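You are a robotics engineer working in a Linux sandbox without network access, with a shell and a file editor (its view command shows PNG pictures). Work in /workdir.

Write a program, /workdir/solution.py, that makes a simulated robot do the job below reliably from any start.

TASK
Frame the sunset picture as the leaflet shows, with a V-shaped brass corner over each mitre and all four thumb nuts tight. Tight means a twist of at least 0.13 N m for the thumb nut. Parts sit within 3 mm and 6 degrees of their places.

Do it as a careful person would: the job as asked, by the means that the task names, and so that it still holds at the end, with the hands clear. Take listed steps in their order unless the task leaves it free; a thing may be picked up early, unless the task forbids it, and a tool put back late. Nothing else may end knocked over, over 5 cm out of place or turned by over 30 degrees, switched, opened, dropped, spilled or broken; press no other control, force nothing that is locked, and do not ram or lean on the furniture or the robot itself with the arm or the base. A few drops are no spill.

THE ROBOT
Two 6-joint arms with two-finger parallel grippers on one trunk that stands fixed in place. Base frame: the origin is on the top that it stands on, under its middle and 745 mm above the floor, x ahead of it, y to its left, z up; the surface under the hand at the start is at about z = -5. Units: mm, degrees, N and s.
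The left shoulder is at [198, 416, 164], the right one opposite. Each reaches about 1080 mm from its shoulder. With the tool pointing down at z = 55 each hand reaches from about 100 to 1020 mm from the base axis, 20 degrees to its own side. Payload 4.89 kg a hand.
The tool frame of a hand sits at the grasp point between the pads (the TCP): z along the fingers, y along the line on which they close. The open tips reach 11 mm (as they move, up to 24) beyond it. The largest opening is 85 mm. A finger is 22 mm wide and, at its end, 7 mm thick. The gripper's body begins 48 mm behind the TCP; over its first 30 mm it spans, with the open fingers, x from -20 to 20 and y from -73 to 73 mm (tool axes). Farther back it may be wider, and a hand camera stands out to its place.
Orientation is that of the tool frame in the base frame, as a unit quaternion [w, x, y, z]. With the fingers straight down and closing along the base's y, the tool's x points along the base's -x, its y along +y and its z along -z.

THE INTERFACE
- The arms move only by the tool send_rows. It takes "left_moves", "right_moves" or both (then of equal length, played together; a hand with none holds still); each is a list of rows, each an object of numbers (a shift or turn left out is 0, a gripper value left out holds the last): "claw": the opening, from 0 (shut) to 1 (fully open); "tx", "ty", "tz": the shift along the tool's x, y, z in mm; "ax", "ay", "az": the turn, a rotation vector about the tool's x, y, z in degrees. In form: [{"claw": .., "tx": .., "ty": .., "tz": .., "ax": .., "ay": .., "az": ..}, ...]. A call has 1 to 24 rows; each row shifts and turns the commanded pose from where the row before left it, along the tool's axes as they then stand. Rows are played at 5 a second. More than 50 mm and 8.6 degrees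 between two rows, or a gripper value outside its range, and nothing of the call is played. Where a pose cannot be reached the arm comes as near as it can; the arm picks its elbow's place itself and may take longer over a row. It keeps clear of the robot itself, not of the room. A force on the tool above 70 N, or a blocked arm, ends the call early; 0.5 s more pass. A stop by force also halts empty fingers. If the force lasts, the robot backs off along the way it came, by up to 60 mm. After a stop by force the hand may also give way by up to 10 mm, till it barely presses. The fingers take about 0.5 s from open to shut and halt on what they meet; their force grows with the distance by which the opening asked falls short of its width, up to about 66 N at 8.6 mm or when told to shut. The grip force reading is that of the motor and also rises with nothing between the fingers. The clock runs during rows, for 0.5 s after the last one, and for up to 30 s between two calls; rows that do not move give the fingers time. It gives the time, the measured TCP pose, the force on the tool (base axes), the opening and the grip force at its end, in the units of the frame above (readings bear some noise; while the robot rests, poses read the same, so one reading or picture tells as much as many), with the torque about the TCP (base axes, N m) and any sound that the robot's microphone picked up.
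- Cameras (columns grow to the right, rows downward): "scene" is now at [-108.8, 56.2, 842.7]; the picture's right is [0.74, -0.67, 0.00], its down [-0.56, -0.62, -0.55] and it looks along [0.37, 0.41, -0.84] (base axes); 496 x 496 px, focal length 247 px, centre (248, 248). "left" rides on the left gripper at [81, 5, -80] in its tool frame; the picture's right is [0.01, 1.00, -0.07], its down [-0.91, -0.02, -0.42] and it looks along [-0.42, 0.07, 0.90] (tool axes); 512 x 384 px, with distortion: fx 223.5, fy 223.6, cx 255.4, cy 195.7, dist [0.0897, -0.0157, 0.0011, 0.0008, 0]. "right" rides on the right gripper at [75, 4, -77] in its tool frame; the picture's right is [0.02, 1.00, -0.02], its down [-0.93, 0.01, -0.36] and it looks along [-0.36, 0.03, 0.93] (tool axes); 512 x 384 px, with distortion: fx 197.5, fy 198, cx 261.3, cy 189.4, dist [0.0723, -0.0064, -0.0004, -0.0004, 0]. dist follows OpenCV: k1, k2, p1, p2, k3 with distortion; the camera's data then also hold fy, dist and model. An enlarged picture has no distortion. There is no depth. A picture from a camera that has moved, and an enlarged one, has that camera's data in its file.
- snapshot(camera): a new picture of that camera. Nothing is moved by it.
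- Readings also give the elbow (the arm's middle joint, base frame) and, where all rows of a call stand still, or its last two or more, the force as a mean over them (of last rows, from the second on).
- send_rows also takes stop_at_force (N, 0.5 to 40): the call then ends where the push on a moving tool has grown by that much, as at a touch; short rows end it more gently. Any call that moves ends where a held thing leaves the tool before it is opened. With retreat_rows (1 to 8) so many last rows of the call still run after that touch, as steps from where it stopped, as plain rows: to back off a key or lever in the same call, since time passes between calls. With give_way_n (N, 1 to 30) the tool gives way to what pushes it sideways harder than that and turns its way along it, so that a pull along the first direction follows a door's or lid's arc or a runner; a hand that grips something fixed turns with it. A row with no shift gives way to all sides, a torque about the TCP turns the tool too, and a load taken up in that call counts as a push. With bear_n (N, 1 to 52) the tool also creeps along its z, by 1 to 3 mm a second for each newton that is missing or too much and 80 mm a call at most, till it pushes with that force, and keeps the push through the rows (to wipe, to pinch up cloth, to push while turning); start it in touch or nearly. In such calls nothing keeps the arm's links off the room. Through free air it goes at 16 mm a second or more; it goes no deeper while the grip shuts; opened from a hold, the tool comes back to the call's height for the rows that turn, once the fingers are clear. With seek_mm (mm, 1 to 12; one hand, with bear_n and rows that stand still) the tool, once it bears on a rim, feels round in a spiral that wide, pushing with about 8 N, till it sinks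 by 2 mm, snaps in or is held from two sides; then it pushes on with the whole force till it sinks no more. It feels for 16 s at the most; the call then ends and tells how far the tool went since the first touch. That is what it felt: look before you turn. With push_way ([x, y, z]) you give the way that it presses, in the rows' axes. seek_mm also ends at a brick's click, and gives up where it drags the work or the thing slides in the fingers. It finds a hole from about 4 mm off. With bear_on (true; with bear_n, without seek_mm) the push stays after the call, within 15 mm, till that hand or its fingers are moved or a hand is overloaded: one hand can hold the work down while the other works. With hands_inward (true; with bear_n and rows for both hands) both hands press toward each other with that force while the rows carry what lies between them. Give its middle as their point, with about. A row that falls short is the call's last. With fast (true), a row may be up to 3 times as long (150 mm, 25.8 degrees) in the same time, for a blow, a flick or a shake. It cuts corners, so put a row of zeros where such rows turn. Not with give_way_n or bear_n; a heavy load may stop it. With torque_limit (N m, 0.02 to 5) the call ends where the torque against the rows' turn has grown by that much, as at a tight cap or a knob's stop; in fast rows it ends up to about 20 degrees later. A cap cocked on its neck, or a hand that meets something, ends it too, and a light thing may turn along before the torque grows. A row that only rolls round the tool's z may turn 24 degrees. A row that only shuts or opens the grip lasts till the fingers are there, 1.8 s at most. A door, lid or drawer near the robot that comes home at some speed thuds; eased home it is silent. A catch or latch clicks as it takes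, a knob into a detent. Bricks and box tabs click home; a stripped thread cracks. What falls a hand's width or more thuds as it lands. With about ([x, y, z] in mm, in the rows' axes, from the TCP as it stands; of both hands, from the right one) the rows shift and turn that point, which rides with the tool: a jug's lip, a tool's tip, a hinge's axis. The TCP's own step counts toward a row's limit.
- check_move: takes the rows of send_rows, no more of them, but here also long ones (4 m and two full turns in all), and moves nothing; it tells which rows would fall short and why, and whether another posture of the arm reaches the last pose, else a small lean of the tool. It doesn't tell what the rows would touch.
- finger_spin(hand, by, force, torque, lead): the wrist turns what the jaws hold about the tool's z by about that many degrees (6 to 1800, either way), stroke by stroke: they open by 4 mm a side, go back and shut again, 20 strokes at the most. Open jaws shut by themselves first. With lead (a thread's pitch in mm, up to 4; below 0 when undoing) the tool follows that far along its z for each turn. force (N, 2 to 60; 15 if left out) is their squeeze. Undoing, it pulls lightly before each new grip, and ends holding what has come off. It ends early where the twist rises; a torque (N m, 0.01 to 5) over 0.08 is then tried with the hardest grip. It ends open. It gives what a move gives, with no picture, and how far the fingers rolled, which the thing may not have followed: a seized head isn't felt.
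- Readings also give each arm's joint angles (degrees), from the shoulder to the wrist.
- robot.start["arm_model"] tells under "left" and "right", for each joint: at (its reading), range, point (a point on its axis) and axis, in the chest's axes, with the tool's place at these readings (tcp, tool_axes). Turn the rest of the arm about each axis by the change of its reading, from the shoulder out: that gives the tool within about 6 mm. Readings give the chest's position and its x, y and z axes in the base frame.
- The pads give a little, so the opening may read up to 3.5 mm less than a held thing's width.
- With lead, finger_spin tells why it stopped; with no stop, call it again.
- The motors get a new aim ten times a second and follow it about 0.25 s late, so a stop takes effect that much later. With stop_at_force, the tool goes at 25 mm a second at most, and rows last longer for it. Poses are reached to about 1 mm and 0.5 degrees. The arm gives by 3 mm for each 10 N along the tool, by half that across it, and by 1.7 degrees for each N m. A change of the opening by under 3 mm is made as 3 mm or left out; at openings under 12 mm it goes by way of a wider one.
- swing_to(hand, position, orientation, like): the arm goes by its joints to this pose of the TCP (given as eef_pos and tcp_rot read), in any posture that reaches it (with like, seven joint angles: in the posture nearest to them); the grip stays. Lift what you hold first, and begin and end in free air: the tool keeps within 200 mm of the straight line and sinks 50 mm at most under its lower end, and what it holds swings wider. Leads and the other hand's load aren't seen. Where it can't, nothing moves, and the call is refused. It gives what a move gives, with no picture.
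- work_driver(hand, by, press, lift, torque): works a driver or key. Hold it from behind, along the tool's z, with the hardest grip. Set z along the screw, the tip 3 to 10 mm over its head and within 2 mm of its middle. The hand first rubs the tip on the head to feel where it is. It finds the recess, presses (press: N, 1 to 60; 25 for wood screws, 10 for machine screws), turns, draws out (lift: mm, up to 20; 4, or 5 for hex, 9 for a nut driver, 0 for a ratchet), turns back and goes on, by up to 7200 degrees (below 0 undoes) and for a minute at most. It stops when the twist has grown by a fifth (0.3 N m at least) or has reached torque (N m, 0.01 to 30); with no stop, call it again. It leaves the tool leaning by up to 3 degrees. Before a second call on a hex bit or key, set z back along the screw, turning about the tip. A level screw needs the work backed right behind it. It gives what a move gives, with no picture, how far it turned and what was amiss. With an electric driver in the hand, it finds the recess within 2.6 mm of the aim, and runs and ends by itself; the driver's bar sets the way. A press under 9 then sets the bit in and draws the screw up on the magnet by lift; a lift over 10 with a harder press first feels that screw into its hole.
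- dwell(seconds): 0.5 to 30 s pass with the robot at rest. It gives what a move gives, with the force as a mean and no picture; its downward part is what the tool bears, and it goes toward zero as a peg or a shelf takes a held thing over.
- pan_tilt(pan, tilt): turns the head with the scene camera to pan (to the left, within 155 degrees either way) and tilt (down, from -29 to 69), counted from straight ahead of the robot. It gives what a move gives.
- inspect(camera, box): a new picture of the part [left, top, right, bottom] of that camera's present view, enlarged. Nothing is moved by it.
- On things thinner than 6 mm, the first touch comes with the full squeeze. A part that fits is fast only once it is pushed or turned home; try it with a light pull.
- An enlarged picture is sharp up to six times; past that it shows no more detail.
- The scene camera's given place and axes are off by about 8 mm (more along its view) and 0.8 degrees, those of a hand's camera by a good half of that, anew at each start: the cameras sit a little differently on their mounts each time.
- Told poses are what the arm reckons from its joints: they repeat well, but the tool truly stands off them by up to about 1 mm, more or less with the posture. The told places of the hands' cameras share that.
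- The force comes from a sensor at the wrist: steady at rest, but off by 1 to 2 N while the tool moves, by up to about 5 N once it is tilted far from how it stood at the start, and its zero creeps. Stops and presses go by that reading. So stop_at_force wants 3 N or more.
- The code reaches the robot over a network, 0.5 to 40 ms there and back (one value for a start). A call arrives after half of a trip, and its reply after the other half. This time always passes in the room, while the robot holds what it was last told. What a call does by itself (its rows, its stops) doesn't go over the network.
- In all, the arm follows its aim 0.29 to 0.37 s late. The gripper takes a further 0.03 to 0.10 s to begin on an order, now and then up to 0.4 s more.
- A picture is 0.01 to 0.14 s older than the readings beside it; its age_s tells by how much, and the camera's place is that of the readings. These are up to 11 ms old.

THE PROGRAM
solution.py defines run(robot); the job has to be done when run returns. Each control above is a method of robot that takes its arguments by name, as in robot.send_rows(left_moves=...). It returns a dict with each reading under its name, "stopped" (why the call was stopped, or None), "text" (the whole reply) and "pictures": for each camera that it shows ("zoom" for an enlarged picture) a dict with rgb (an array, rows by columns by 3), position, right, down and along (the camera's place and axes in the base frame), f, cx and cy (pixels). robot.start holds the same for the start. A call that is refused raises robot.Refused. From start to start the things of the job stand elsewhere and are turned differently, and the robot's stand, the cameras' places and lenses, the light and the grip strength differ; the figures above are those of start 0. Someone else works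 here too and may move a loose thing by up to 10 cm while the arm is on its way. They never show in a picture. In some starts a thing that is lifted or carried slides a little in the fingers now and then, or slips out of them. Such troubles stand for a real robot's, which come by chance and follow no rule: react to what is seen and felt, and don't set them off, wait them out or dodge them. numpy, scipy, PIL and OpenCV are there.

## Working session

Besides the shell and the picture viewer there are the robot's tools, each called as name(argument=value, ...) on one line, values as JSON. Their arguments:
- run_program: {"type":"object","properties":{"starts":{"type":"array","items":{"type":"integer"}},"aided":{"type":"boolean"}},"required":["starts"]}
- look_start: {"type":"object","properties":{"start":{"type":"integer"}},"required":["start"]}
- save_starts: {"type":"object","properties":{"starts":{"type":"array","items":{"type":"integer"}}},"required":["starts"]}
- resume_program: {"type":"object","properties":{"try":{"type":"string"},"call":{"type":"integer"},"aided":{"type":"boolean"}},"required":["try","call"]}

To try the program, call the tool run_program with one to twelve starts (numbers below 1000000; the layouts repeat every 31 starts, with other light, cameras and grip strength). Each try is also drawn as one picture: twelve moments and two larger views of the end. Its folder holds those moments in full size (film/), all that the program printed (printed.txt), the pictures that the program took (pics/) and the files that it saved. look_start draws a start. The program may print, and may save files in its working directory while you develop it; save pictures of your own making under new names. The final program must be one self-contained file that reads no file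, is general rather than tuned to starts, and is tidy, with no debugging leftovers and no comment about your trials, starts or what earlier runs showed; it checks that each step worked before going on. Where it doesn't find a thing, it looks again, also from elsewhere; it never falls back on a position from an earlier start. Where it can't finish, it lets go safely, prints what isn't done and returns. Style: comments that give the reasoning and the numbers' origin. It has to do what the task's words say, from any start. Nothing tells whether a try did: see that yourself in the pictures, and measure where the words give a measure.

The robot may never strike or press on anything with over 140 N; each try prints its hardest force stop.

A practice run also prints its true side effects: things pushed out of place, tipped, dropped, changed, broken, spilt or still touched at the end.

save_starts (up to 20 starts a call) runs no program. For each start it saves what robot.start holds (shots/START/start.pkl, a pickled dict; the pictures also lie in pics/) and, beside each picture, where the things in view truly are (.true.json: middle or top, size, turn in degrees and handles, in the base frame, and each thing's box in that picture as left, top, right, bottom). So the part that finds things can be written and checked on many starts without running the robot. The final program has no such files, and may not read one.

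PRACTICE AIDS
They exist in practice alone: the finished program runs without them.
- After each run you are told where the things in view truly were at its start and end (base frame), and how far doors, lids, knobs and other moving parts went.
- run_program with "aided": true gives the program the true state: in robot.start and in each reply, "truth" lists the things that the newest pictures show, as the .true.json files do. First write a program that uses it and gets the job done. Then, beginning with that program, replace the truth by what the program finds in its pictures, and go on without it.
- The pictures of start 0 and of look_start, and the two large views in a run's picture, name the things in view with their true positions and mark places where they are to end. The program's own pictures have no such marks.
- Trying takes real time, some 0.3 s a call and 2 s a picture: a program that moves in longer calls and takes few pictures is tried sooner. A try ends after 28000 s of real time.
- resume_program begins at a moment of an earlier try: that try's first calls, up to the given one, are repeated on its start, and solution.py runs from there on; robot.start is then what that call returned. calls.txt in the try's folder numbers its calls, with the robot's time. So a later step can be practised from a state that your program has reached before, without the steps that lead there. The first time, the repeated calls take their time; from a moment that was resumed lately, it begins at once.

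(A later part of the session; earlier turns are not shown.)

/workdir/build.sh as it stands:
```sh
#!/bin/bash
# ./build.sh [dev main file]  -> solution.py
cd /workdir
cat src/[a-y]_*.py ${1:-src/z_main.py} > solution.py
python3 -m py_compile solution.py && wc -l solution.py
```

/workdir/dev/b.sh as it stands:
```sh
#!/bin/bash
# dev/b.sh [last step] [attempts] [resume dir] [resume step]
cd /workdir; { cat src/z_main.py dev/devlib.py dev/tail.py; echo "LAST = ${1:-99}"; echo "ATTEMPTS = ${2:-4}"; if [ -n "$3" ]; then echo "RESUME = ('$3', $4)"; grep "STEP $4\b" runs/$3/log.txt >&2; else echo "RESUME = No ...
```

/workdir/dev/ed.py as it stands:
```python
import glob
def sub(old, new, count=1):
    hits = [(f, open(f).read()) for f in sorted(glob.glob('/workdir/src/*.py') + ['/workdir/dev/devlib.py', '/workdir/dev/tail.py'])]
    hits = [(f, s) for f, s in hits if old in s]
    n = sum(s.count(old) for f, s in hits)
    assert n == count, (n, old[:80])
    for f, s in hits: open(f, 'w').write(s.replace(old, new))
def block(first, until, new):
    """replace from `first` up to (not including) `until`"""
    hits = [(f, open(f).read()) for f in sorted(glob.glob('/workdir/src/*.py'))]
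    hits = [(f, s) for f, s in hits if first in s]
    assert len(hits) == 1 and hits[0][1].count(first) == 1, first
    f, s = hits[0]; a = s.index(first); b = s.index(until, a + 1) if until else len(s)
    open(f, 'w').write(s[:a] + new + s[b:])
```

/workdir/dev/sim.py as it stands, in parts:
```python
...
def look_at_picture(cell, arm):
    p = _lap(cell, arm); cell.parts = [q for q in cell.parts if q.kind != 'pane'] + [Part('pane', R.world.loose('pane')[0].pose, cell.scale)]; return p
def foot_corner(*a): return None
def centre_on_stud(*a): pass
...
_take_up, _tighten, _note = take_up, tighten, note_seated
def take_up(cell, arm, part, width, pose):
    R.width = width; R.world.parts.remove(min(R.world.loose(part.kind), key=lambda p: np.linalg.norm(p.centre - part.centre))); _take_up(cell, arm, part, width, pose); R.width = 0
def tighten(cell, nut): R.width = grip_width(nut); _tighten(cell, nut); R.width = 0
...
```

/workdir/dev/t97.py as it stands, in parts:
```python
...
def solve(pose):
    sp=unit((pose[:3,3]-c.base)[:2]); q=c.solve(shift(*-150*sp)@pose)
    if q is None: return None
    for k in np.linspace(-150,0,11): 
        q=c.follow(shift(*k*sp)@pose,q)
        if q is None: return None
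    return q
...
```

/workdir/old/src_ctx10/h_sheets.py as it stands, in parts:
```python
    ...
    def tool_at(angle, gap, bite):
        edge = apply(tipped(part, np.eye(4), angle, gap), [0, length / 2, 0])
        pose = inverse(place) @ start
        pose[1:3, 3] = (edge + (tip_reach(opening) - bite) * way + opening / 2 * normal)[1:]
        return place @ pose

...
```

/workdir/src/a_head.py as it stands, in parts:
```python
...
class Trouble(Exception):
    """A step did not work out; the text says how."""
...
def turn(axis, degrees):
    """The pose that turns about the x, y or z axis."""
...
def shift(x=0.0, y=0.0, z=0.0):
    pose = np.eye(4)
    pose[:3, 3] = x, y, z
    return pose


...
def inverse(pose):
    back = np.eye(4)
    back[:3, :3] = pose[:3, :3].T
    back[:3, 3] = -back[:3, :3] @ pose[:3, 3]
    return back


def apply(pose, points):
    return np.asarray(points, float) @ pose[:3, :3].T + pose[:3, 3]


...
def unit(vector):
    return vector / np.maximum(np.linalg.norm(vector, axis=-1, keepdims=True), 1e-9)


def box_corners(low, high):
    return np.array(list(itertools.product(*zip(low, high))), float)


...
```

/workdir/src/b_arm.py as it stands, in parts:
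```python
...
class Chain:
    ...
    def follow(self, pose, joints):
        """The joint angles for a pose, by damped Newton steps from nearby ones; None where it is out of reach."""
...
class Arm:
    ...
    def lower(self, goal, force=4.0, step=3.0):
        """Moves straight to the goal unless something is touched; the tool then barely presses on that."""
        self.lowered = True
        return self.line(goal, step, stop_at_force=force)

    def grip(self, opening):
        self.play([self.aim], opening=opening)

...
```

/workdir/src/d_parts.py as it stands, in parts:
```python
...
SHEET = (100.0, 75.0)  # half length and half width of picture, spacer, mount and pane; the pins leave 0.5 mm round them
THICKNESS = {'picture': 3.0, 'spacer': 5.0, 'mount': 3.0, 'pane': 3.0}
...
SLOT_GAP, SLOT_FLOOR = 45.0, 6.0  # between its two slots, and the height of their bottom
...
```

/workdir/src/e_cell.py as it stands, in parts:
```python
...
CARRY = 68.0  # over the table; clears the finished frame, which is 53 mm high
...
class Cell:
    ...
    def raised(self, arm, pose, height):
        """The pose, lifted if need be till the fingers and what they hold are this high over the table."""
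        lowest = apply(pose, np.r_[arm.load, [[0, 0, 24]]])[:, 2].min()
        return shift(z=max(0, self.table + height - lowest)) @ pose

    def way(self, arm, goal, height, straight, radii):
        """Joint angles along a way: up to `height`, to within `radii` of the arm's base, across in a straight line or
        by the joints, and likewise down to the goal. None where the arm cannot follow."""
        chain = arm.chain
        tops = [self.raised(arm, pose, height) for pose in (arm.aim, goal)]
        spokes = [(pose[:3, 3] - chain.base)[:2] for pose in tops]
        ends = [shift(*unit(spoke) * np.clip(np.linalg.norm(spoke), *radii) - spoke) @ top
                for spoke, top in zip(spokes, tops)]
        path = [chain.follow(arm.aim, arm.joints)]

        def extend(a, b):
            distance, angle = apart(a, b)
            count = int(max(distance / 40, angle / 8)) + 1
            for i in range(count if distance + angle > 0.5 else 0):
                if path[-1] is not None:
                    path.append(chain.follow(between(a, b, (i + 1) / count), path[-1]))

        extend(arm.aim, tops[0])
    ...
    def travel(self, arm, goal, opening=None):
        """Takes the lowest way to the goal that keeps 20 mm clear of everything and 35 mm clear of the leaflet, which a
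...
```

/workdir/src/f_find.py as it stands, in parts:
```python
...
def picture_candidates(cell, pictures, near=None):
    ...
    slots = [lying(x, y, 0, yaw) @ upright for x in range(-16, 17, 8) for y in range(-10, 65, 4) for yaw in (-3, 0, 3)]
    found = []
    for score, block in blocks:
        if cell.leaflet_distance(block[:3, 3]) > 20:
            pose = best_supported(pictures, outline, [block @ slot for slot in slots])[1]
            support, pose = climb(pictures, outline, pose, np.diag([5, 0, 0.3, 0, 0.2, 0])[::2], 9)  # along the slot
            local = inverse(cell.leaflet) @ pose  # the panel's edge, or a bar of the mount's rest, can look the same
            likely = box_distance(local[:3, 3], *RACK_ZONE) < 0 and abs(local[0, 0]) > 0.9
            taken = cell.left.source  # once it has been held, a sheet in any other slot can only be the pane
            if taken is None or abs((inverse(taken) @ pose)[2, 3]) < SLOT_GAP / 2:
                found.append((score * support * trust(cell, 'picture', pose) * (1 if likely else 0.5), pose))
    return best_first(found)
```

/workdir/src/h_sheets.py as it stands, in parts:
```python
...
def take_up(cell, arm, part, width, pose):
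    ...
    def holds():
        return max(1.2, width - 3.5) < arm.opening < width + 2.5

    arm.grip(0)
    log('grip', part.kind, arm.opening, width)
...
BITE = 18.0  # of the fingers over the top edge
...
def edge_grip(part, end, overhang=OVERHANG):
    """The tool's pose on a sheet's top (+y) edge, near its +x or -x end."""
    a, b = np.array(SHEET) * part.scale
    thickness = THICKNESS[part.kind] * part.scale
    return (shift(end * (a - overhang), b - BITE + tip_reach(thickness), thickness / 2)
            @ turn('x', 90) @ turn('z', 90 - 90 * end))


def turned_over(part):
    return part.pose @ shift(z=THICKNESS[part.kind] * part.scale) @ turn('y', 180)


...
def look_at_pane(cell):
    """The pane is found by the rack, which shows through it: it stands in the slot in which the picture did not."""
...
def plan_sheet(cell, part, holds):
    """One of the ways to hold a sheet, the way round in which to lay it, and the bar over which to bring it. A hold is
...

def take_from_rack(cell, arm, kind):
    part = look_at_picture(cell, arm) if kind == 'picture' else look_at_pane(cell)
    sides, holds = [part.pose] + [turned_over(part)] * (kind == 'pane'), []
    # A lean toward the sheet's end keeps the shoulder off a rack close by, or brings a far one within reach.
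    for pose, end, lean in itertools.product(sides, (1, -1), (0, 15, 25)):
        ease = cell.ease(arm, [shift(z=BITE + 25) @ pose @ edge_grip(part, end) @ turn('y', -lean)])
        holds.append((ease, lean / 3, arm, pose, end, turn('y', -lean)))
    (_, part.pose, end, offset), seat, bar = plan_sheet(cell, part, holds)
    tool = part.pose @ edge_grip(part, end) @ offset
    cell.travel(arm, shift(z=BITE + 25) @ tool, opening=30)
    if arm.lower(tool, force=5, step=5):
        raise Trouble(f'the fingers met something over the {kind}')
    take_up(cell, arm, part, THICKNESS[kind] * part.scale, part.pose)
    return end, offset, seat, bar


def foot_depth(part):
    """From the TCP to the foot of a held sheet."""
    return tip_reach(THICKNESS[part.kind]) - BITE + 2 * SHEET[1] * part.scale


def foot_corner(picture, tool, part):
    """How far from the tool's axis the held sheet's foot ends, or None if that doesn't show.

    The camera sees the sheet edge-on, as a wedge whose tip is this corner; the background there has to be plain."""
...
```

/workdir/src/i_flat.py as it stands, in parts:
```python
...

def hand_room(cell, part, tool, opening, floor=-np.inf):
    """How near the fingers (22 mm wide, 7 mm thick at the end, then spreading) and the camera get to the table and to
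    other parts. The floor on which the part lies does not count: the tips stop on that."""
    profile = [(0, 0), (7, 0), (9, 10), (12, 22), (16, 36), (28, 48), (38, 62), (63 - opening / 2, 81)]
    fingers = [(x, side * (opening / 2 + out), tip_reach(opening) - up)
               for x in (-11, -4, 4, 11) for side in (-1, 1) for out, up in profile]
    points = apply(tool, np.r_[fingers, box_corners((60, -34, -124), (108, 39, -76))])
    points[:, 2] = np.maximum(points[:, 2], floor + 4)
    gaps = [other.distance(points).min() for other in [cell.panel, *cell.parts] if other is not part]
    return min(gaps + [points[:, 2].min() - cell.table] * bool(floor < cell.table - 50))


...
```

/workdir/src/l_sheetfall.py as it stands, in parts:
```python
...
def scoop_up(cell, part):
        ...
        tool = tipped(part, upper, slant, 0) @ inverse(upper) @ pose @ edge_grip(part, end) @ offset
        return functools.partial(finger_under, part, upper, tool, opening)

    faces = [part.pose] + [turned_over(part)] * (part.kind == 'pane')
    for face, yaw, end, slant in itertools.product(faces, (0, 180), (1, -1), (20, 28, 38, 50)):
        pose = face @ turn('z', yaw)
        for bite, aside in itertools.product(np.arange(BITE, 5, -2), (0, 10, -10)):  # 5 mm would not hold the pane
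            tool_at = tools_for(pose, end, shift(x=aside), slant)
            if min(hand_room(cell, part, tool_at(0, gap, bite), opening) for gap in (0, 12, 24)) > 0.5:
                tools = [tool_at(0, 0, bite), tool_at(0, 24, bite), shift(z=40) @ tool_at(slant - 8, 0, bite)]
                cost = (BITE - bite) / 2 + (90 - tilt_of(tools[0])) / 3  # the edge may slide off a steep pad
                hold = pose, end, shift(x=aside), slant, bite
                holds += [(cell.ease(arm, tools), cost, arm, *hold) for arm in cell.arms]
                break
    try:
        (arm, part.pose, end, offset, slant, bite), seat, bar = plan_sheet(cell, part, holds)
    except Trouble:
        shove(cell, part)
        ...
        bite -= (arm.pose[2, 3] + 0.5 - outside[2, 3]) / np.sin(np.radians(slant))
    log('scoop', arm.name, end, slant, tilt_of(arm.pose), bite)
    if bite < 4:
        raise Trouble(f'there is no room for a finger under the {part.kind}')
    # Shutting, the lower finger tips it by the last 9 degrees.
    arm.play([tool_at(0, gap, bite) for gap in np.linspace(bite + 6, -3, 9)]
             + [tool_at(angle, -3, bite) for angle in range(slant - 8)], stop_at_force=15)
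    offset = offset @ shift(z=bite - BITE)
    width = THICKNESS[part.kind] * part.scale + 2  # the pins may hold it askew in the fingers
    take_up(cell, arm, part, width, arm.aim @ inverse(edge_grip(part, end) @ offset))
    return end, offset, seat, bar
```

```bash
cd /workdir && cat > /tmp/e2.py <<'EOF'
exec(open('/workdir/dev/ed.py').read())
sub('''            taken = cell.left.source  # once it has been held, a sheet in any other slot can only be the pane
            if taken is None or abs((inverse(taken) @ pose)[2, 3]) < SLOT_GAP / 2:
''','''            # Once it has been held, a sheet in any other slot can only be the pane.
            if cell.left.source is None or abs(apply(inverse(pose), cell.slot)[2]) < SLOT_GAP / 2:
''')
sub('''def take_up(cell, arm, part, width, pose):''','''def take_up(cell, arm, part, width, pose, spare=2.5):''')
sub('''arm.opening < width + 2.5

    arm.grip(0)''','''arm.opening < width + spare

    arm.grip(0)''')
sub('''    width = THICKNESS[part.kind] * part.scale + 2  # the pins may hold it askew in the fingers
    take_up(cell, arm, part, width, arm.aim @ inverse(edge_grip(part, end) @ offset))
''','''    held = arm.aim @ inverse(edge_grip(part, end) @ offset)
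    take_up(cell, arm, part, THICKNESS[part.kind] * part.scale, held, 4.5)  # the pins may keep it askew in the fingers
''')
block('def take_from_rack(', 'def foot_depth', '''def take_from_rack(cell, arm, kind):
    """A lean toward the sheet's end keeps the shoulder off a rack close by, or brings a far one within reach. If that
    is not enough, the tool also leans across the sheet, which swings into line with the pads as it leaves the slot."""
    part = look_at_picture(cell, arm) if kind == 'picture' else look_at_pane(cell)
    thickness, sides, holds = THICKNESS[kind] * part.scale, [part.pose] + [turned_over(part)] * (kind == 'pane'), []
    hinge = shift(0, SHEET[1] * part.scale - BITE / 2, thickness / 2)
    for pose, end, lean in itertools.product(sides, (1, -1), (0, 15, 25)):
        for across in (0, *range(8, 33, 4)):
            held = pose @ hinge @ turn('x', across * np.sign(apply(inverse(pose), arm.chain.base)[2])) @ inverse(hinge)
            tool = held @ edge_grip(part, end) @ turn('y', -lean)
            ease = cell.ease(arm, [shift(z=CARRY if across else BITE + 25) @ tool])
            if ease > 0:
                holds.append((ease, lean / 3 + 2 * across, arm, held, end, turn('y', -lean), across))
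                break
    (_, held, end, offset, across), seat, bar = plan_sheet(cell, part, holds)
    tool = held @ edge_grip(part, end) @ offset
    cell.travel(arm, shift(z=BITE + 25) @ tool, opening=30)
    if arm.lower(tool, force=5, step=5):
        raise Trouble(f'the fingers met something over the {kind}')
    take_up(cell, arm, part, thickness, held, 2.5 + across / 2)
    return end, offset, seat, bar


''')
sub('''        tops = [self.raised(arm, pose, height) for pose in (arm.aim, goal)]
        spokes = [(pose[:3, 3] - chain.base)[:2] for pose in tops]
        ends = [shift(*unit(spoke) * np.clip(np.linalg.norm(spoke), *radii) - spoke) @ top
                for spoke, top in zip(spokes, tops)]
        path = [chain.follow(arm.aim, arm.joints)]
''','''        path, tops, ends = [chain.follow(arm.aim, arm.joints)], [], []
        for pose in (arm.aim, goal):  # far out, the arm gains the last of that height while it draws in
            rising = [self.raised(arm, pose, each) for each in np.linspace(height, self.carry, 6)]
            spoke = (pose[:3, 3] - chain.base)[:2]
            tops.append(next((top for top in rising if chain.solve(top) is not None), rising[-1]))
            ends.append(shift(*unit(spoke) * np.clip(np.linalg.norm(spoke), *radii) - spoke) @ rising[0])
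''')
sub('''def hand_room(cell, part, tool, opening, floor=-np.inf):
    """How near the fingers (22 mm wide, 7 mm thick at the end, then spreading) and the camera get to the table and to
    other parts. The floor on which the part lies does not count: the tips stop on that."""''','''def hand_room(cell, part, tools, opening, floor=-np.inf):
    """How near the fingers (22 mm wide, 7 mm thick at the end, then spreading) and the camera get to the table and to
    other parts, at one pose or several. The floor on which the part lies does not count: the tips stop on that."""''')
sub('''    points = apply(tool, np.r_[fingers, box_corners((60, -34, -124), (108, 39, -76))])
''','''    hand = np.r_[fingers, box_corners((60, -34, -124), (108, 39, -76))]
    points = np.concatenate([apply(tool, hand) for tool in np.reshape(tools, (-1, 4, 4))])
''')
sub('''            if min(hand_room(cell, part, tool_at(0, gap, bite), opening) for gap in (0, 12, 24)) > 0.5:
''','''            way_in = [tool_at(0, gap, bite) @ shift(x=error) for gap in range(0, 25, 3) for error in (-2, 2)]
            if hand_room(cell, part, way_in, opening) > 0.5:
''')
EOF
python3 /tmp/e2.py; grep -n "chain = arm.chain" -B4 -A10 src/e_cell.py | head -30; sed -i 's/^def take_up(cell, arm, part, width, pose):/def take_up(cell, arm, part, width, pose, *a):/; s/_take_up(cell, arm, part, width, pose);/_take_up(cell, arm, part, width, pose, *a);/; s/^def foot_corner(\*a): return None/def foot_corner(*a): return None\ndef refine_upright(c, p, pose): return pose/' dev/sim.py; grep -n "take_up" dev/*.sh dev/inj*.py 2>/dev/null; python3 dev/sim.py 12 43 74 105 3; sed -n 1,133p src/d_parts.py
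```

```text
143-
144-    def way(self, arm, goal, height, straight, radii):
145-        """Joint angles along a way: up to `height`, to within `radii` of the arm's base, across in a straight line or
146-        by the joints, and likewise down to the goal. None where the arm cannot follow."""
147:        chain = arm.chain
148-        path, tops, ends = [chain.follow(arm.aim, arm.joints)], [], []
149-        for pose in (arm.aim, goal):  # far out, the arm gains the last of that height while it draws in
150-            rising = [self.raised(arm, pose, each) for each in np.linspace(height, self.carry, 6)]
151-            spoke = (pose[:3, 3] - chain.base)[:2]
152-            tops.append(next((top for top in rising if chain.solve(top) is not None), rising[-1]))
153-            ends.append(shift(*unit(spoke) * np.clip(np.linalg.norm(spoke), *radii) - spoke) @ rising[0])
154-
155-        def extend(a, b):
156-            distance, angle = apart(a, b)
157-            count = int(max(distance / 40, angle / 8)) + 1
dev/inject.py:3:_send, _take_up, _carry_out = Arm.send, take_up, carry_out
dev/inject.py:17:def take_up(cell, arm, part, width, pose):
dev/inject.py:19:    _take_up(cell, arm, part, width, pose)
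12 11s 424 leaflet=34@19 sheet=188@2 arm=185@0.14 llllllllllllll ['-24', '-45']    
12 11s 427 leaflet=34@19 sheet=188@2 arm=185@0.14 llllllllllllll ['-24', '-45']    
12 13s 425 leaflet=34@19 sheet=151@4 arm=185@0.14 llllllllllllll ['-44', '-24']   ['2l'] 
12 14s 429 leaflet=34@19 sheet=151@4 arm=185@0.14 llllllllllllll ['-44', '-24']   ['2l'] 
3 25s 483 leaflet=32@5 sheet=77@1 arm=77@1 llllllllllllll3 ['17', '17']    

# ---------------------------------------------------------------------------------------------------------------------
# The parts. Sizes were measured from calibrated close-ups, for a 200 x 150 picture; a kit is these times one scale.

SCALES = (0.89, 1.13)  # kits differ by up to 8 percent, and seem 3 larger or smaller before the table is measured
PANEL = (119.0, 94.0, 13.0)  # half length, half width, thickness
SHEET = (100.0, 75.0)  # half length and half width of picture, spacer, mount and pane; the pins leave 0.5 mm round them
THICKNESS = {'picture': 3.0, 'spacer': 5.0, 'mount': 3.0, 'pane': 3.0}
LEVEL = {'picture': 0.0, 'spacer': 3.0, 'mount': 8.0, 'pane': 11.0}  # of each sheet's underside over the panel
RACK = (50.0, 39.5, 26.0)  # half length, half width and height of the rack in which picture and pane stand
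SLOT_GAP, SLOT_FLOOR = 45.0, 6.0  # between its two slots, and the height of their bottom
BAR = {'spacer': 12.0, 'mount': 23.0}  # from the outer edge to the window
STUD = (103.0, 78.0, 35.5)  # place and height of a threaded stud; a pin stands 32 mm from it along either side
PIN_GAP, PIN_HEIGHT = 32.0, 27.0  # the pins taper from 5 to 2 mm at the top, so they catch what is within 1.7 mm
RAIL_HALF = {'long rail': 118.5, 'short rail': 93.5}
RAIL_OUT, RAIL_IN = 16.0, 10.0  # from the holes' line to the outer and the inner edge
RAIL_HEIGHT, RAIL_LIP, RAIL_FOOT = 22.0, 8.0, 12.0  # its section is an L: the thickness of its lip and of its foot
LEG_HALF, LEG_END, BRASS = 8.75, 43.75, 4.0  # a corner's leg: half its width, knee hole to its end, thickness
NUT_RADIUS, NUT_HEIGHT, DOME = 9.4, 13.5, (8.6, 11.0)  # the dome: its rim's radius and height
ORDER = ('picture', 'spacer', 'mount', 'pane', 'long rail', 'short rail', 'corner', 'nut')
UPRIGHT = ('picture', 'pane')  # these stand in the rack
LEAFLET_SLOPE = 54.0  # degrees from the level; it is 400 to 440 mm wide and up to 280 high


@functools.lru_cache(maxsize=None)
def shape_of(kind):
    """A part's outline and the boxes (low and high corner) that hold it, in its own frame.

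    That frame lies in the underside: in the middle for the sheets and a nut, between the holes of a rail (y outward),
    in the knee hole of a corner (legs along -x and -y). The panel's lies in its top."""
    if kind == 'panel':
        a, b, thickness = PANEL
        studs = [((x - 3, y - 3, 0), (x + 3, y + 3, STUD[2])) for x, y in rectangle(*STUD[:2])]
        pins = [((x - 3, y - 3, 0), (x + 3, y + 3, PIN_HEIGHT))
                for x, y in rectangle(STUD[0] - PIN_GAP, STUD[1]) + rectangle(STUD[0], STUD[1] - PIN_GAP)]
        return polygon(rectangle(a, b), 0, thickness), [((-a, -b, -thickness), (a, b, 0)), *studs, *pins]
    if kind == 'rack':
        a, b, top = RACK
        return polygon(rectangle(a, b), top, top), [((-a, -b, 0), (a, b, top))]
    if kind in THICKNESS:
        (a, b), top = SHEET, THICKNESS[kind]
        outline = polygon(rectangle(a, b), top, top)
        if kind not in BAR:
            return outline, [((-a, -b, 0), (a, b, top))]
        c, d = a - BAR[kind], b - BAR[kind]
        return (outline + polygon(rectangle(c, d)[::-1], top, top),
                [((-a, -b, 0), (a, -d, top)), ((-a, d, 0), (a, b, top)),
                 ((-a, -b, 0), (-c, b, top)), ((c, -b, 0), (a, b, top))])
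    if kind in RAIL_HALF:
        half, inner = RAIL_HALF[kind], RAIL_HALF[kind] - RAIL_OUT - RAIL_IN
        corners = [(half, RAIL_OUT), (-half, RAIL_OUT), (-inner, -RAIL_IN), (inner, -RAIL_IN)]
        outline = polygon(corners, RAIL_HEIGHT, RAIL_LIP, 2.0)
        notch = half + 0.5 - RAIL_OUT  # where the stud passes through the mitre
        outline = outline[np.hypot(np.abs(outline.points[:, 0]) - notch, outline.points[:, 1]) > 5]
        for side in (-1, 1):
            outline += circle(side * (notch - PIN_GAP), 0, RAIL_HEIGHT, 2.7, hole=True)
        return outline, [((-inner - 6, -RAIL_IN, 0), (inner + 6, RAIL_OUT, RAIL_HEIGHT)),
                         ((-half, 3, 0), (half, RAIL_OUT, RAIL_HEIGHT))]
    if kind == 'corner':
        w, e = LEG_HALF, LEG_END
        outline = polygon([(w, w), (-e, w), (-e, -w), (-w, -w), (-w, -e), (w, -e)], BRASS, BRASS, 1.5)
        for x, y in ((0, 0), (-PIN_GAP, 0), (0, -PIN_GAP)):
            outline += circle(x, y, BRASS, 3.25, hole=True)
        return outline, [((-e, -w, 0), (w, w, BRASS)), ((-w, -e, 0), (w, w, BRASS))]
    r = NUT_RADIUS
    rim = circle(0, 0, DOME[1], DOME[0], count=48, wall=DOME[1])
    rim.wall += (r - DOME[0]) * rim.outward
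    return rim.solid(), [((-r, -r, 0), (r, r, NUT_HEIGHT))]


def fallen_outlines(kind):
    """How else a fallen part may look from above: a rail on its outer side or on its lip, a nut on its side."""
    if kind in RAIL_HALF:
        half, inner = RAIL_HALF[kind], RAIL_HALF[kind] - RAIL_OUT - RAIL_IN
        return [polygon([(half, 14), (-half, 14), (-half, -8), (half, -8)], 14, 14),
                polygon([(half, 20), (-half, 20), (-half, 3), (-inner, -14), (inner, -14), (half, 3)], 12, 12)]
    return [polygon(rectangle(NUT_HEIGHT / 2, NUT_RADIUS), NUT_RADIUS, NUT_RADIUS, 1.5)] * (kind == 'nut')


class Part:
    def __init__(self, kind, pose, scale):
        self.kind, self.pose, self.scale = kind, pose, scale
        self.seat = None  # its pose on the panel, once it is there
        self.done = False  # of a sheet that was felt to lie flat, or a nut that is tight
        self.nominal, self.nominal_boxes = shape_of(kind)

    @property
    def outline(self):
        return self.nominal.scaled(self.scale)

    @property
    def boxes(self):
        return np.array(self.nominal_boxes, float) * self.scale

    @property
    def centre(self):
        return apply(self.pose, self.boxes.mean((0, 1)))

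    @property
    def stands(self):
        return tilt_of(self.pose) > 60

    def bodies(self):
        return [apply(self.pose, box_corners(*box)) for box in self.boxes]

    def hull(self):
        """Points all over the part, in its own frame, no more than 40 mm apart."""
        grids = [[np.linspace(a, b, 2 + int((b - a) / 40)) for a, b in zip(*box)] for box in self.boxes]
        return np.concatenate([np.array(list(itertools.product(*grid))) for grid in grids])

    def distance(self, points, axes=3):
        """How far points are from the part; with two axes, as seen from above."""
        local = apply(inverse(self.pose), points)[..., :axes]
        return np.min([box_distance(local, *box) for box in self.boxes[..., :axes]], axis=0)


def box_distance(points, low, high):
    beyond = np.maximum(low - points, points - high)
    return np.linalg.norm(np.maximum(beyond, 0), axis=-1) + np.minimum(beyond.max(-1), 0)


def seats_of(kind, scale):
    """The places for a kind of part on the panel. Each entry lists the turns in which the part fits there."""
    if kind in THICKNESS:
        return [[lying(0, 0, LEVEL[kind] * scale, yaw) for yaw in (0, 180)]]
    if kind in RAIL_HALF:
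        yaws, out = ((0, 180), STUD[1]) if kind == 'long rail' else ((90, 270), STUD[0])
        return [[turn('z', yaw) @ shift(y=out * scale)] for yaw in yaws]
    studs = zip(rectangle(STUD[0] * scale, STUD[1] * scale), (180, 270, 0, 90))
    if kind == 'corner':
        return [[lying(x, y, RAIL_HEIGHT * scale, yaw)] for (x, y), yaw in studs]
    return [[lying(x, y, (RAIL_HEIGHT + BRASS) * scale, yaw) for yaw in range(0, 360, 45)] for (x, y), _ in studs]
```

```bash
cd /workdir && sed -i 's/^def take_up(cell, arm, part, width, pose):/def take_up(cell, arm, part, width, pose, *a):/; s/_take_up(cell, arm, part, width, pose)$/_take_up(cell, arm, part, width, pose, *a)/' dev/inject.py && grep -n take_up dev/inject.py && dev/b.sh 7 4 && python3 -c "import solution" && tail -3 solution.py
```

```text
3:_send, _take_up, _carry_out = Arm.send, take_up, carry_out
17:def take_up(cell, arm, part, width, pose, *a):
19:    _take_up(cell, arm, part, width, pose, *a)
2949 solution.py
LAST = 7
ATTEMPTS = 4
RESUME = None
```

run_program(starts=[446,477,12,43,74], aided=true)

```text
start 446: the program ran to its end; ended at 459 s after 248 calls; force stops 0; side effects: none; picture: runs/063_start446/film.png
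truly, at the start (base frame, mm): frame back panel middle [546.0, 645.0, 18.0], turned -48.0 degrees; sunset picture middle [877.0, 918.0, 77.0], turned -38.0 degrees; black spacer middle [630.0, 898.0, 7.0], turned -121.0 degrees; cream window mount middle [772.0, 769.0, 5.0], turned -130.0 degrees; clear pane middle [893.0, 965.0, 77.0], turned -38.0 degrees; long frame rail middle [510.0, 469.0, 5.0], turned -48.0 degrees; short frame rail middle [475.0, 426.0, 5.0], turned -43.0 degrees; long frame rail middle [428.0, 389.0, 5.0], turned -39.0 degrees; short frame rail middle [408.0, 339.0, 5.0], turned -38.0 degrees; brass corner middle [368.0, 289.0, 7.0], turned -127.0 degrees; brass corner middle [422.0, 246.0, 7.0], turned 60.0 degrees; brass corner middle [474.0, 194.0, 7.0], turned -132.0 degrees; brass corner middle [529.0, 136.0, 7.0], turned -140.0 degrees; thumb nut middle [605.0, 450.0, 0.0], turned 9.0 degrees; thumb nut middle [609.0, 322.0, 0.0], turned -27.0 degrees; thumb nut middle [745.0, 518.0, 0.0], turned 60.0 degrees
truly, at the end (base frame, mm): frame back panel middle [550.0, 650.0, 18.0], turned -47.0 degrees; sunset picture middle [551.0, 650.0, 9.0], turned 133.0 degrees; black spacer middle [550.0, 650.0, 13.0], turned -47.0 degrees; cream window mount middle [550.0, 650.0, 17.0], turned -47.0 degrees; clear pane middle [550.0, 651.0, 20.0], turned 133.0 degrees; long frame rail middle [510.0, 469.0, 5.0], turned -48.0 degrees; short frame rail middle [475.0, 426.0, 5.0], turned -43.0 degrees; long frame rail middle [428.0, 389.0, 5.0], turned -39.0 degrees; short frame rail middle [408.0, 339.0, 5.0], turned -38.0 degrees; brass corner middle [368.0, 289.0, 7.0], turned -127.0 degrees; brass corner middle [422.0, 246.0, 7.0], turned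 60.0 degrees; brass corner middle [474.0, 194.0, 7.0], turned -132.0 degrees; brass corner middle [529.0, 136.0, 7.0], turned -140.0 degrees; thumb nut middle [605.0, 450.0, 0.0], turned 9.0 degrees; thumb nut middle [745.0, 518.0, 0.0], turned 60.0 degrees
[170] Trouble with the pane: the fingers met something over the pane.
[182] Trouble with the pane: the left arm: stopped in row 5 (left hand): the held thing left the tool; the commanded pose is now the measured one.
end step 6 sim 459 real 535 cpu 84

start 477: the program ran to its end; ended at 482 s after 267 calls; force stops 0; side effects: none; picture: runs/063_start477/film.png
truly, at the start (base frame, mm): frame back panel middle [546.0, 645.0, 18.0], turned -48.0 degrees; sunset picture middle [877.0, 918.0, 77.0], turned -38.0 degrees; black spacer middle [630.0, 898.0, 7.0], turned -121.0 degrees; cream window mount middle [772.0, 769.0, 5.0], turned -130.0 degrees; clear pane middle [893.0, 965.0, 77.0], turned -38.0 degrees; long frame rail middle [510.0, 469.0, 5.0], turned -48.0 degrees; short frame rail middle [475.0, 426.0, 5.0], turned -43.0 degrees; long frame rail middle [428.0, 389.0, 5.0], turned -39.0 degrees; short frame rail middle [408.0, 339.0, 5.0], turned -38.0 degrees; brass corner middle [368.0, 289.0, 7.0], turned -127.0 degrees; brass corner middle [422.0, 246.0, 7.0], turned 60.0 degrees; brass corner middle [474.0, 194.0, 7.0], turned -132.0 degrees; brass corner middle [529.0, 136.0, 7.0], turned -140.0 degrees; thumb nut middle [605.0, 450.0, 0.0], turned 9.0 degrees; thumb nut middle [609.0, 322.0, 0.0], turned -27.0 degrees; thumb nut middle [745.0, 518.0, 0.0], turned 60.0 degrees
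truly, at the end (base frame, mm): frame back panel middle [556.0, 651.0, 18.0], turned -46.0 degrees; sunset picture middle [557.0, 651.0, 9.0], turned 134.0 degrees; black spacer middle [557.0, 651.0, 13.0], turned -46.0 degrees; cream window mount middle [557.0, 651.0, 17.0], turned -46.0 degrees; clear pane middle [556.0, 652.0, 20.0], turned 134.0 degrees; long frame rail middle [510.0, 469.0, 5.0], turned -48.0 degrees; short frame rail middle [475.0, 426.0, 5.0], turned -43.0 degrees; long frame rail middle [428.0, 389.0, 5.0], turned -39.0 degrees; short frame rail middle [408.0, 339.0, 5.0], turned -38.0 degrees; brass corner middle [368.0, 289.0, 7.0], turned -127.0 degrees; brass corner middle [422.0, 246.0, 7.0], turned 60.0 degrees; brass corner middle [474.0, 194.0, 7.0], turned -132.0 degrees; brass corner middle [529.0, 136.0, 7.0], turned -140.0 degrees; thumb nut middle [605.0, 450.0, 0.0], turned 9.0 degrees; thumb nut middle [745.0, 518.0, 0.0], turned 60.0 degrees; thumb nut middle [617.0, 243.0, 0.0], turned -168.0 degrees
[184] Trouble with the pane: the fingers met something over the pane.
end step 6 sim 482 real 574 cpu 60

start 12: the program ran to its end; ended at 575 s after 283 calls; force stops 0; side effects: none; picture: runs/063_start12/film.png
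truly, at the start (base frame, mm): frame back panel middle [546.0, 645.0, 18.0], turned -48.0 degrees; sunset picture middle [877.0, 918.0, 77.0], turned -38.0 degrees; black spacer middle [630.0, 898.0, 7.0], turned -121.0 degrees; cream window mount middle [772.0, 769.0, 5.0], turned -130.0 degrees; clear pane middle [893.0, 965.0, 77.0], turned -38.0 degrees; long frame rail middle [510.0, 469.0, 5.0], turned -48.0 degrees; short frame rail middle [475.0, 426.0, 5.0], turned -43.0 degrees; long frame rail middle [428.0, 389.0, 5.0], turned -39.0 degrees; short frame rail middle [408.0, 339.0, 5.0], turned -38.0 degrees; brass corner middle [368.0, 289.0, 7.0], turned -127.0 degrees; brass corner middle [422.0, 246.0, 7.0], turned 60.0 degrees; brass corner middle [474.0, 194.0, 7.0], turned -132.0 degrees; brass corner middle [529.0, 136.0, 7.0], turned -140.0 degrees; thumb nut middle [605.0, 450.0, 0.0], turned 9.0 degrees; thumb nut middle [609.0, 322.0, 0.0], turned -27.0 degrees; thumb nut middle [745.0, 518.0, 0.0], turned 60.0 degrees
truly, at the end (base frame, mm): frame back panel middle [546.0, 645.0, 18.0], turned -48.0 degrees; sunset picture middle [546.0, 645.0, 9.0], turned 133.0 degrees; black spacer middle [546.0, 644.0, 13.0], turned -48.0 degrees; cream window mount middle [547.0, 645.0, 17.0], turned -48.0 degrees; clear pane middle [545.0, 645.0, 20.0], turned 132.0 degrees; long frame rail middle [510.0, 469.0, 5.0], turned -48.0 degrees; short frame rail middle [475.0, 426.0, 5.0], turned -43.0 degrees; long frame rail middle [428.0, 389.0, 5.0], turned -39.0 degrees; short frame rail middle [408.0, 339.0, 5.0], turned -38.0 degrees; brass corner middle [368.0, 289.0, 7.0], turned -127.0 degrees; brass corner middle [422.0, 246.0, 7.0], turned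 60.0 degrees; brass corner middle [474.0, 194.0, 7.0], turned -132.0 degrees; brass corner middle [529.0, 136.0, 7.0], turned -140.0 degrees; thumb nut middle [605.0, 450.0, 0.0], turned 9.0 degrees; thumb nut middle [745.0, 518.0, 0.0], turned 60.0 degrees
[67] Trouble with the picture: the picture slipped from the fingers.
[68] Trouble letting go: the left arm: stopped in row 1 (left hand): the held thing left the tool; the commanded pose is now the measured one.
[75] Trouble with the picture: the picture is not where it seemed to be.
[91] Trouble with the picture: there is no room for a finger under the picture.
[231] Trouble with the pane: the fingers met something over the pane.
end step 6 sim 575 real 648 cpu 123

start 43: the program ran to its end; ended at 457 s after 251 calls; force stops 0; side effects: none; picture: runs/063_start43/film.png
truly, at the start (base frame, mm): frame back panel middle [546.0, 645.0, 18.0], turned -48.0 degrees; sunset picture middle [877.0, 918.0, 77.0], turned -38.0 degrees; black spacer middle [630.0, 898.0, 7.0], turned -121.0 degrees; cream window mount middle [772.0, 769.0, 5.0], turned -130.0 degrees; clear pane middle [893.0, 965.0, 77.0], turned -38.0 degrees; long frame rail middle [510.0, 469.0, 5.0], turned -48.0 degrees; short frame rail middle [475.0, 426.0, 5.0], turned -43.0 degrees; long frame rail middle [428.0, 389.0, 5.0], turned -39.0 degrees; short frame rail middle [408.0, 339.0, 5.0], turned -38.0 degrees; brass corner middle [368.0, 289.0, 7.0], turned -127.0 degrees; brass corner middle [422.0, 246.0, 7.0], turned 60.0 degrees; brass corner middle [474.0, 194.0, 7.0], turned -132.0 degrees; brass corner middle [529.0, 136.0, 7.0], turned -140.0 degrees; thumb nut middle [605.0, 450.0, 0.0], turned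 9.0 degrees; thumb nut middle [609.0, 322.0, 0.0], turned -27.0 degrees; thumb nut middle [745.0, 518.0, 0.0], turned 60.0 degrees
truly, at the end (base frame, mm): frame back panel middle [544.0, 642.0, 18.0], turned -48.0 degrees; sunset picture middle [544.0, 642.0, 9.0], turned 132.0 degrees; black spacer middle [544.0, 642.0, 13.0], turned -48.0 degrees; cream window mount middle [544.0, 642.0, 17.0], turned -48.0 degrees; clear pane middle [544.0, 643.0, 20.0], turned 132.0 degrees; long frame rail middle [510.0, 469.0, 5.0], turned -48.0 degrees; short frame rail middle [475.0, 426.0, 5.0], turned -43.0 degrees; long frame rail middle [428.0, 389.0, 5.0], turned -39.0 degrees; short frame rail middle [408.0, 339.0, 5.0], turned -38.0 degrees; brass corner middle [368.0, 289.0, 7.0], turned -127.0 degrees; brass corner middle [422.0, 246.0, 7.0], turned 60.0 degrees; brass corner middle [474.0, 194.0, 7.0], turned -132.0 degrees; brass corner middle [529.0, 136.0, 7.0], turned -140.0 degrees; thumb nut middle [605.0, 450.0, 0.0], turned 9.0 degrees; thumb nut middle [745.0, 518.0, 0.0], turned 60.0 degrees
[186] Trouble with the pane: the fingers missed the pane.
end step 6 sim 457 real 549 cpu 63

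start 74: the program ran to its end; ended at 200 s after 102 calls; force stops 4, the hardest at 194 N; side effects: none; picture: runs/063_start74/film.png
truly, at the start (base frame, mm): frame back panel middle [546.0, 645.0, 18.0], turned -48.0 degrees; sunset picture middle [877.0, 918.0, 77.0], turned -38.0 degrees; black spacer middle [630.0, 898.0, 7.0], turned -121.0 degrees; cream window mount middle [772.0, 769.0, 5.0], turned -130.0 degrees; long frame rail middle [510.0, 469.0, 5.0], turned -48.0 degrees; short frame rail middle [475.0, 426.0, 5.0], turned -43.0 degrees; long frame rail middle [428.0, 389.0, 5.0], turned -39.0 degrees; short frame rail middle [408.0, 339.0, 5.0], turned -38.0 degrees; brass corner middle [368.0, 289.0, 7.0], turned -127.0 degrees; brass corner middle [422.0, 246.0, 7.0], turned 60.0 degrees; brass corner middle [474.0, 194.0, 7.0], turned -132.0 degrees; brass corner middle [529.0, 136.0, 7.0], turned -140.0 degrees; thumb nut middle [605.0, 450.0, 0.0], turned 9.0 degrees; thumb nut middle [609.0, 322.0, 0.0], turned -27.0 degrees; thumb nut middle [745.0, 518.0, 0.0], turned 60.0 degrees; thumb nut middle [617.0, 243.0, 0.0], turned -168.0 degrees
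truly, at the end (base frame, mm): frame back panel middle [553.0, 657.0, 18.0], turned -49.0 degrees; sunset picture middle [580.0, 661.0, 63.0], turned 131.0 degrees; black spacer middle [630.0, 898.0, 7.0], turned -121.0 degrees; cream window mount middle [772.0, 769.0, 5.0], turned -130.0 degrees; clear pane middle [894.0, 966.0, 77.0], turned -38.0 degrees; long frame rail middle [510.0, 469.0, 5.0], turned -48.0 degrees; short frame rail middle [475.0, 426.0, 5.0], turned -43.0 degrees; long frame rail middle [428.0, 389.0, 5.0], turned -39.0 degrees; short frame rail middle [408.0, 339.0, 5.0], turned -38.0 degrees; brass corner middle [368.0, 289.0, 7.0], turned -127.0 degrees; brass corner middle [422.0, 246.0, 7.0], turned 60.0 degrees; brass corner middle [474.0, 194.0, 7.0], turned -132.0 degrees; brass corner middle [529.0, 136.0, 7.0], turned -140.0 degrees; thumb nut middle [605.0, 450.0, 0.0], turned 9.0 degrees; thumb nut middle [609.0, 322.0, 0.0], turned -27.0 degrees; thumb nut middle [745.0, 518.0, 0.0], turned 60.0 degrees
[85] Trouble with the picture: the left arm: stopped in row 7 (left hand): the force on the tool passed its limit at 98 N (the readings are from after the 
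[90] Trouble with the picture: the left arm: stopped in row 5 (left hand): the force on the tool passed its limit at 165 N (the readings are from after the
[93] Trouble with the picture: the left arm: stopped in row 5 (left hand): the force on the tool passed its limit at 194 N (the readings are from after the
[96] Trouble with the picture: the left arm: stopped in row 5 (left hand): the force on the tool passed its limit at 97 N (the readings are from after the 
[97] NOT DONE from step 2
end step 2 sim 200 real 266 cpu 49
```

```bash
cd /workdir && for s in 74 12 446 43; do echo "== $s"; grep -v "seen\|leaflet\|panels\|calib\|refit" runs/063_start$s/log.txt | awk '/STEP 2/,/STEP 4/; /STEP 6/,/STEP 7/' | cut -c1-150; done; cat dev/tr.py dev/mm.py
```

```text
== 74
[57 83s] STEP 2 the picture
[65 132s] picture [891.4 912.2  77.  -37.4  90. ] 0.44
[65 132s] refined [893.5 910.   77.  -36.   90. ]
[65 132s] printed 14.83 wood -0.54
[65 132s] plans [(-24, -1, (16,), -1), (-24, -1, (16,), -1), (-26, -1, (16,), 1)] 16
[68 142s] grip picture 6.8 3.1
[73 152s] panel [-0.09  0.17 -0.03] 0.92
[74 152s] peaks [] [] 2.02 4.43
[78 160s] foot short 3.13
[85 172s] Trouble with the picture: the left arm: stopped in row 7 (left hand): the force on the tool passed its limit at 98 N (the readings are from 
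[90 179s] Trouble with the picture: the left arm: stopped in row 5 (left hand): the force on the tool passed its limit at 165 N (the readings are from
[93 184s] Trouble with the picture: the left arm: stopped in row 5 (left hand): the force on the tool passed its limit at 194 N (the readings are from
[96 188s] Trouble with the picture: the left arm: stopped in row 5 (left hand): the force on the tool passed its limit at 97 N (the readings are from 
[97 189s] NOT DONE from step 2
[100 194s] final panel [545.7 644.4   6.7 132.2   0. ] 1.03
[102 200s] Done: taking the hands clear.
== 12
[57 80s] STEP 2 the picture
[63 116s] picture [878.2 918.9  77.4 -37.4  90. ] 0.58
[63 116s] refined [878.2 918.9  77.4 -37.4  90. ]
[63 116s] printed 62.81 wood -0.38
[63 116s] plans [(-24, -1, (16,), -1), (-24, -1, (16,), -1), (-26, -1, (16,), 1)] 16
[66 124s] grip picture 7.1 3.1
[67 126s] Trouble with the picture: the picture slipped from the fingers.
[68 126s]    TEXT stopped in row 1 (left hand): the held thing left the tool; the commanded pose is now the measured one
[68 126s] Trouble letting go: the left arm: stopped in row 1 (left hand): the held thing left the tool; the commanded pose is now the measured one.
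[75 134s] Trouble with the picture: the picture is not where it seemed to be.
[82 146s] fallen picture [817.4 866.5  16.4 139.8   5.4] 0.61
[88 166s] fallen picture [817.4 866.6  16.4 139.8   5.4] 0.73
[88 166s] plans [(-2, 1, (50, np.float64(10.0)), -1), (-2, 1, (50, np.float64(10.0)), -1), (-3, -1, (50, np.float64(8.0)), -1)] 8
[91 195s] scoop left 1 50 45.39 -4.56
[91 195s] Trouble with the picture: there is no room for a finger under the picture.
[100 206s] fallen picture [817.1 866.8  16.1 139.8   5.3] 0.65
[106 222s] fallen picture [817.2 866.7  16.2 139.8   5.2] 0.75
[106 222s] plans [(-2, 1, (50, np.float64(10.0)), -1), (-2, -1, (50, np.float64(10.0)), -1), (-2, -1, (50, np.float64(10.0)), -1)] 8
[109 253s] scoop left -1 50 45.12 10.0
[113 267s] grip picture 3.2 3.1
[118 277s] panel [ 0.25 -0.11 -0.09] 0.97
[119 277s] peaks [52.25] [22.69] 2.23 22.69
[122 283s] foot short 4.21
[126 294s] square 5.81 6.31 [-0.2 -0.7  2.6]
[133 302s] panel [-0.04  0.17  0.02] 0.97
[134 302s] peaks [52.75] [31.92] 2.06 31.92
[137 309s] foot short -1.83
[144 326s] touch -0.1 0
[147 333s] touch -0.0 0
[148 335s] Done: the picture.
[148 335s] STEP 3 finding the pane
[151 339s] rack [863.2 930.9  -6.4 141.9   0. ] 0.4
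[151 339s] Done: finding the pane.
[151 339s] STEP 4 the spacer
[225 460s] STEP 6 the pane
[229 466s] rack [864.4 932.5  -6.4 142.6   0. ] 0.36
[229 466s] plans [(-32, -1, (20,), -1), (-32, -1, (20,), -1), (-32, 1, (20,), -1)] 20
[231 472s] Trouble with the pane: the fingers met something over the pane.
[238 484s] rack [878.8 947.7  -6.4 141.9   0. ] 0.43
[238 484s] plans [(-45, 1, (28,), -1), (-45, -1, (28,), -1), (-45, -1, (28,), -1)] 20
[242 496s] grip pane 11.2 3.1
[247 505s] panel [ 0.59 -0.51  0.28] 0.92
[248 505s] peaks [54.5] [10.96] 2.9 10.96
[251 512s] foot short 4.54
[255 521s] square 4.53 4.43 [-2.4  2.7  9.2]
[262 529s] panel [-0.51 -0.14  0.07] 0.94
[263 529s] peaks [56.75] [9.74] 3.17 9.74
[267 537s] foot short 4.13
[274 555s] touch -0.28 0
[277 561s] touch -0.68 0
[278 563s] Done: the pane.
[278 563s] STEP 7
== 446
[57 79s] STEP 2 the picture
[66 127s] picture [875.9 915.5  76.7 141.6  90. ] 0.68
[66 127s] refined [875.4 916.5  76.7 141.9  90. ]
[66 127s] printed -15.74 wood 0.61
[66 127s] plans [(-24, -1, (16,), -1), (-24, -1, (16,), -1), (-26, -1, (16,), 1)] 16
[69 138s] grip picture 7.3 3.1
[74 147s] panel [ 0.35 -0.18 -0.03] 0.95
[75 147s] peaks [54.] [64.11] 1.79 64.11
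[78 153s] foot short 3.11
[85 170s] touch -0.01 0
[88 177s] touch 0.09 0
[89 178s] Done: the picture.
[89 178s] STEP 3 finding the pane
[92 183s] rack [866.  933.2  -7.1 140.7   0. ] 0.55
[92 183s] Done: finding the pane.
[92 183s] STEP 4 the spacer
[165 294s] STEP 6 the pane
[168 298s] rack [866.  933.2  -7.1 142.1   0. ] 0.55
[168 298s] plans [(-36, -1, (24,), -1), (-36, -1, (24,), -1), (-36, 1, (24,), -1)] 20
[170 304s] Trouble with the pane: the fingers met something over the pane.
[177 315s] rack [876.5 946.5  -7.1 142.8   0. ] 0.52
[177 315s] plans [(-44, -1, (24,), -1), (-44, -1, (24,), -1), (-44, 1, (24,), -1)] 20
[181 327s] grip pane 9.5 3.1
[182 329s]    TEXT stopped in row 5 (left hand): the held thing left the tool; the commanded pose is now the measured one
[182 329s] Trouble with the pane: the left arm: stopped in row 5 (left hand): the held thing left the tool; the commanded pose is now the measured one
[192 343s] fallen pane [907.9 987.   -7.1 100.    0. ] 0.45
[198 357s] fallen pane [907.9 987.   -7.1 100.    0. ] 0.45
[201 373s] rack [877.6 946.1  -7.1 141.2   0. ] 0.62
[201 373s] plans [(-44, 1, (28,), -1), (-44, -1, (28,), -1), (-44, -1, (28,), -1)] 20
[205 384s] grip pane 10.9 3.1
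[210 393s] panel [ 0.4  -0.04  0.15] 0.85
[211 393s] peaks [51.25 76.  ] [7.12 8.19] 2.72 8.19
[216 401s] foot short 9.4
[220 411s] square 3.27 3.47 [-0.7  0.2  3.8]
[227 417s] panel [0.14 0.01 0.01] 0.9
[228 417s] peaks [51.5  75.75] [7.07 7.26] 2.57 7.26
[232 425s] foot short 2.41
[239 442s] touch -0.39 0
[242 448s] touch -0.49 0
[243 450s] Done: the pane.
[243 450s] STEP 7
== 43
[57 82s] STEP 2 the picture
[64 122s] picture [878.3 917.5  76.9 -38.2  90. ] 0.63
[64 122s] refined [877.8 918.5  76.9 -38.2  90. ]
[64 122s] printed 39.7 wood -0.21
[64 122s] plans [(-24, -1, (16,), -1), (-24, -1, (16,), -1), (-26, -1, (16,), 1)] 16
[68 134s] grip picture 6.7 3.1
[73 149s] panel [-0.28 -0.17 -0.08] 0.96
[74 149s] peaks [] [] 2.07 4.98
[79 157s] foot short 19.61
[83 166s] square 18.13 6.93 [-1.5  2.  12.1]
[90 174s] panel [0.24 0.21 0.02] 0.93
[91 174s] peaks [] [] 2.72 4.12
[96 184s] foot short -0.32
[103 201s] touch -0.0 0
[106 208s] touch -0.1 0
[107 209s] Done: the picture.
[107 209s] STEP 3 finding the pane
[110 214s] rack [864.1 930.1  -6.9 141.2   0. ] 0.46
[110 214s] Done: finding the pane.
[110 214s] STEP 4 the spacer
[180 322s] STEP 6 the pane
[183 327s] rack [864.  930.1  -6.9 140.5   0. ] 0.46
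[183 327s] plans [(-15, -1, (12,), -1), (-15, -1, (12,), -1), (-15, 1, (12,), -1)] 34
[186 334s] grip pane 0.0 3.1
[186 334s] Trouble with the pane: the fingers missed the pane.
[193 346s] rack [878.4 945.4  -6.9 141.9   0. ] 0.49
[193 346s] plans [(-44, 1, (28,), -1), (-44, -1, (28,), -1), (-44, -1, (28,), -1)] 20
[197 358s] grip pane 10.4 3.1
[202 367s] panel [0.8  1.28 0.15] 0.88
[203 367s] peaks [53.75] [20.84] 3.14 20.84
[206 374s] foot short 6.38
[210 383s] square 5.95 5.95 [-4.5  2.4 11. ]
[217 391s] panel [-0.67  0.21  0.08] 0.92
[218 391s] peaks [56.5] [24.67] 3.39 24.67
[221 398s] foot short 7.62
[225 408s] square 6.85 6.35 [ 1.9 -0.6 -0.7]
[232 415s] panel [-0.04 -0.29 -0.02] 0.94
[233 415s] peaks [54.5] [24.37] 3.31 24.37
[236 422s] foot short -0.84
[243 439s] touch -0.18 0
[246 445s] touch -0.28 0
[247 447s] Done: the pane.
[247 447s] STEP 7
#!/usr/bin/env python3
# dev/tr.py run lo hi [thing]: calls with readings
import sys, pickle, glob, numpy as np
T = pickle.load(open(glob.glob(f'/workdir/runs/{sys.argv[1]}')[0] + '/trace.pkl', 'rb'))
for t in T:
    if int(sys.argv[2]) <= t['call'] <= int(sys.argv[3]) and t['name'] == 'send_rows':
        h = 'left' if 'left_moves' in t['args'] else 'right'; rows = t['args'][h + '_moves']
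        near = sorted([x for x in t.get('truth') or [] if len(sys.argv) > 4 and sys.argv[4] in x['name']], key=lambda x: np.linalg.norm(np.subtract(x['centre'], t[h + '_eef_pos'])))[:1]
        extra = np.round(t[h + '_joint angles']).astype(int).tolist() if sys.argv[-1] == 'j' else [(np.int_(x['centre']).tolist(), int(x['yaw']), x['tilt']) for x in near]
        print(t['call'], h[0], len(rows), *[f'{k[:6]}={v}' for k, v in t['args'].items() if 'moves' not in k], t[h + '_eef_pos'], 'F', t[h + '_force'], 'o', t[h + '_opening'], t[h + '_grip_force'], extra or '', (t['stopped'] or '').replace('stopped in ', '').replace(f' ({h} hand)', '')[:45])
#!/usr/bin/env python3
# dev/mm.py RUN start:call start:call ... [-c cols -s scale]: montage across tries -> dev/m.png
import sys, pickle, cv2, numpy as np, glob
a = sys.argv[1:]; cols, sc = 3, 0.8
if '-c' in a: i = a.index('-c'); cols = int(a[i+1]); del a[i:i+2]
if '-s' in a: i = a.index('-s'); sc = float(a[i+1]); del a[i:i+2]
ims, last = [], None
for item in a[1:]:
    s, calls = item.split(':')
    pics = pickle.load(open(glob.glob(f'/workdir/runs/{a[0]}_start{s}')[0] + '/pics.pkl', 'rb'))
    for c in calls.split(','):
        p = min(pics, key=lambda p: abs(p['call'] - int(c)))
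        im = cv2.imdecode(p['rgb'], 1)[..., ::-1].copy(); im = cv2.resize(im, (int(512*sc), int(384*sc)), interpolation=cv2.INTER_AREA)
        cv2.putText(im, f"{s}:{p['call']}", (3, 14), 0, .5, (0, 255, 255), 1); ims.append(im)
cols = min(cols, len(ims))
while len(ims) % cols: ims.append(ims[0]*0)
cv2.imwrite('/workdir/dev/m.png', np.vstack([np.hstack(ims[i:i+cols]) for i in range(0, len(ims), cols)]))
```

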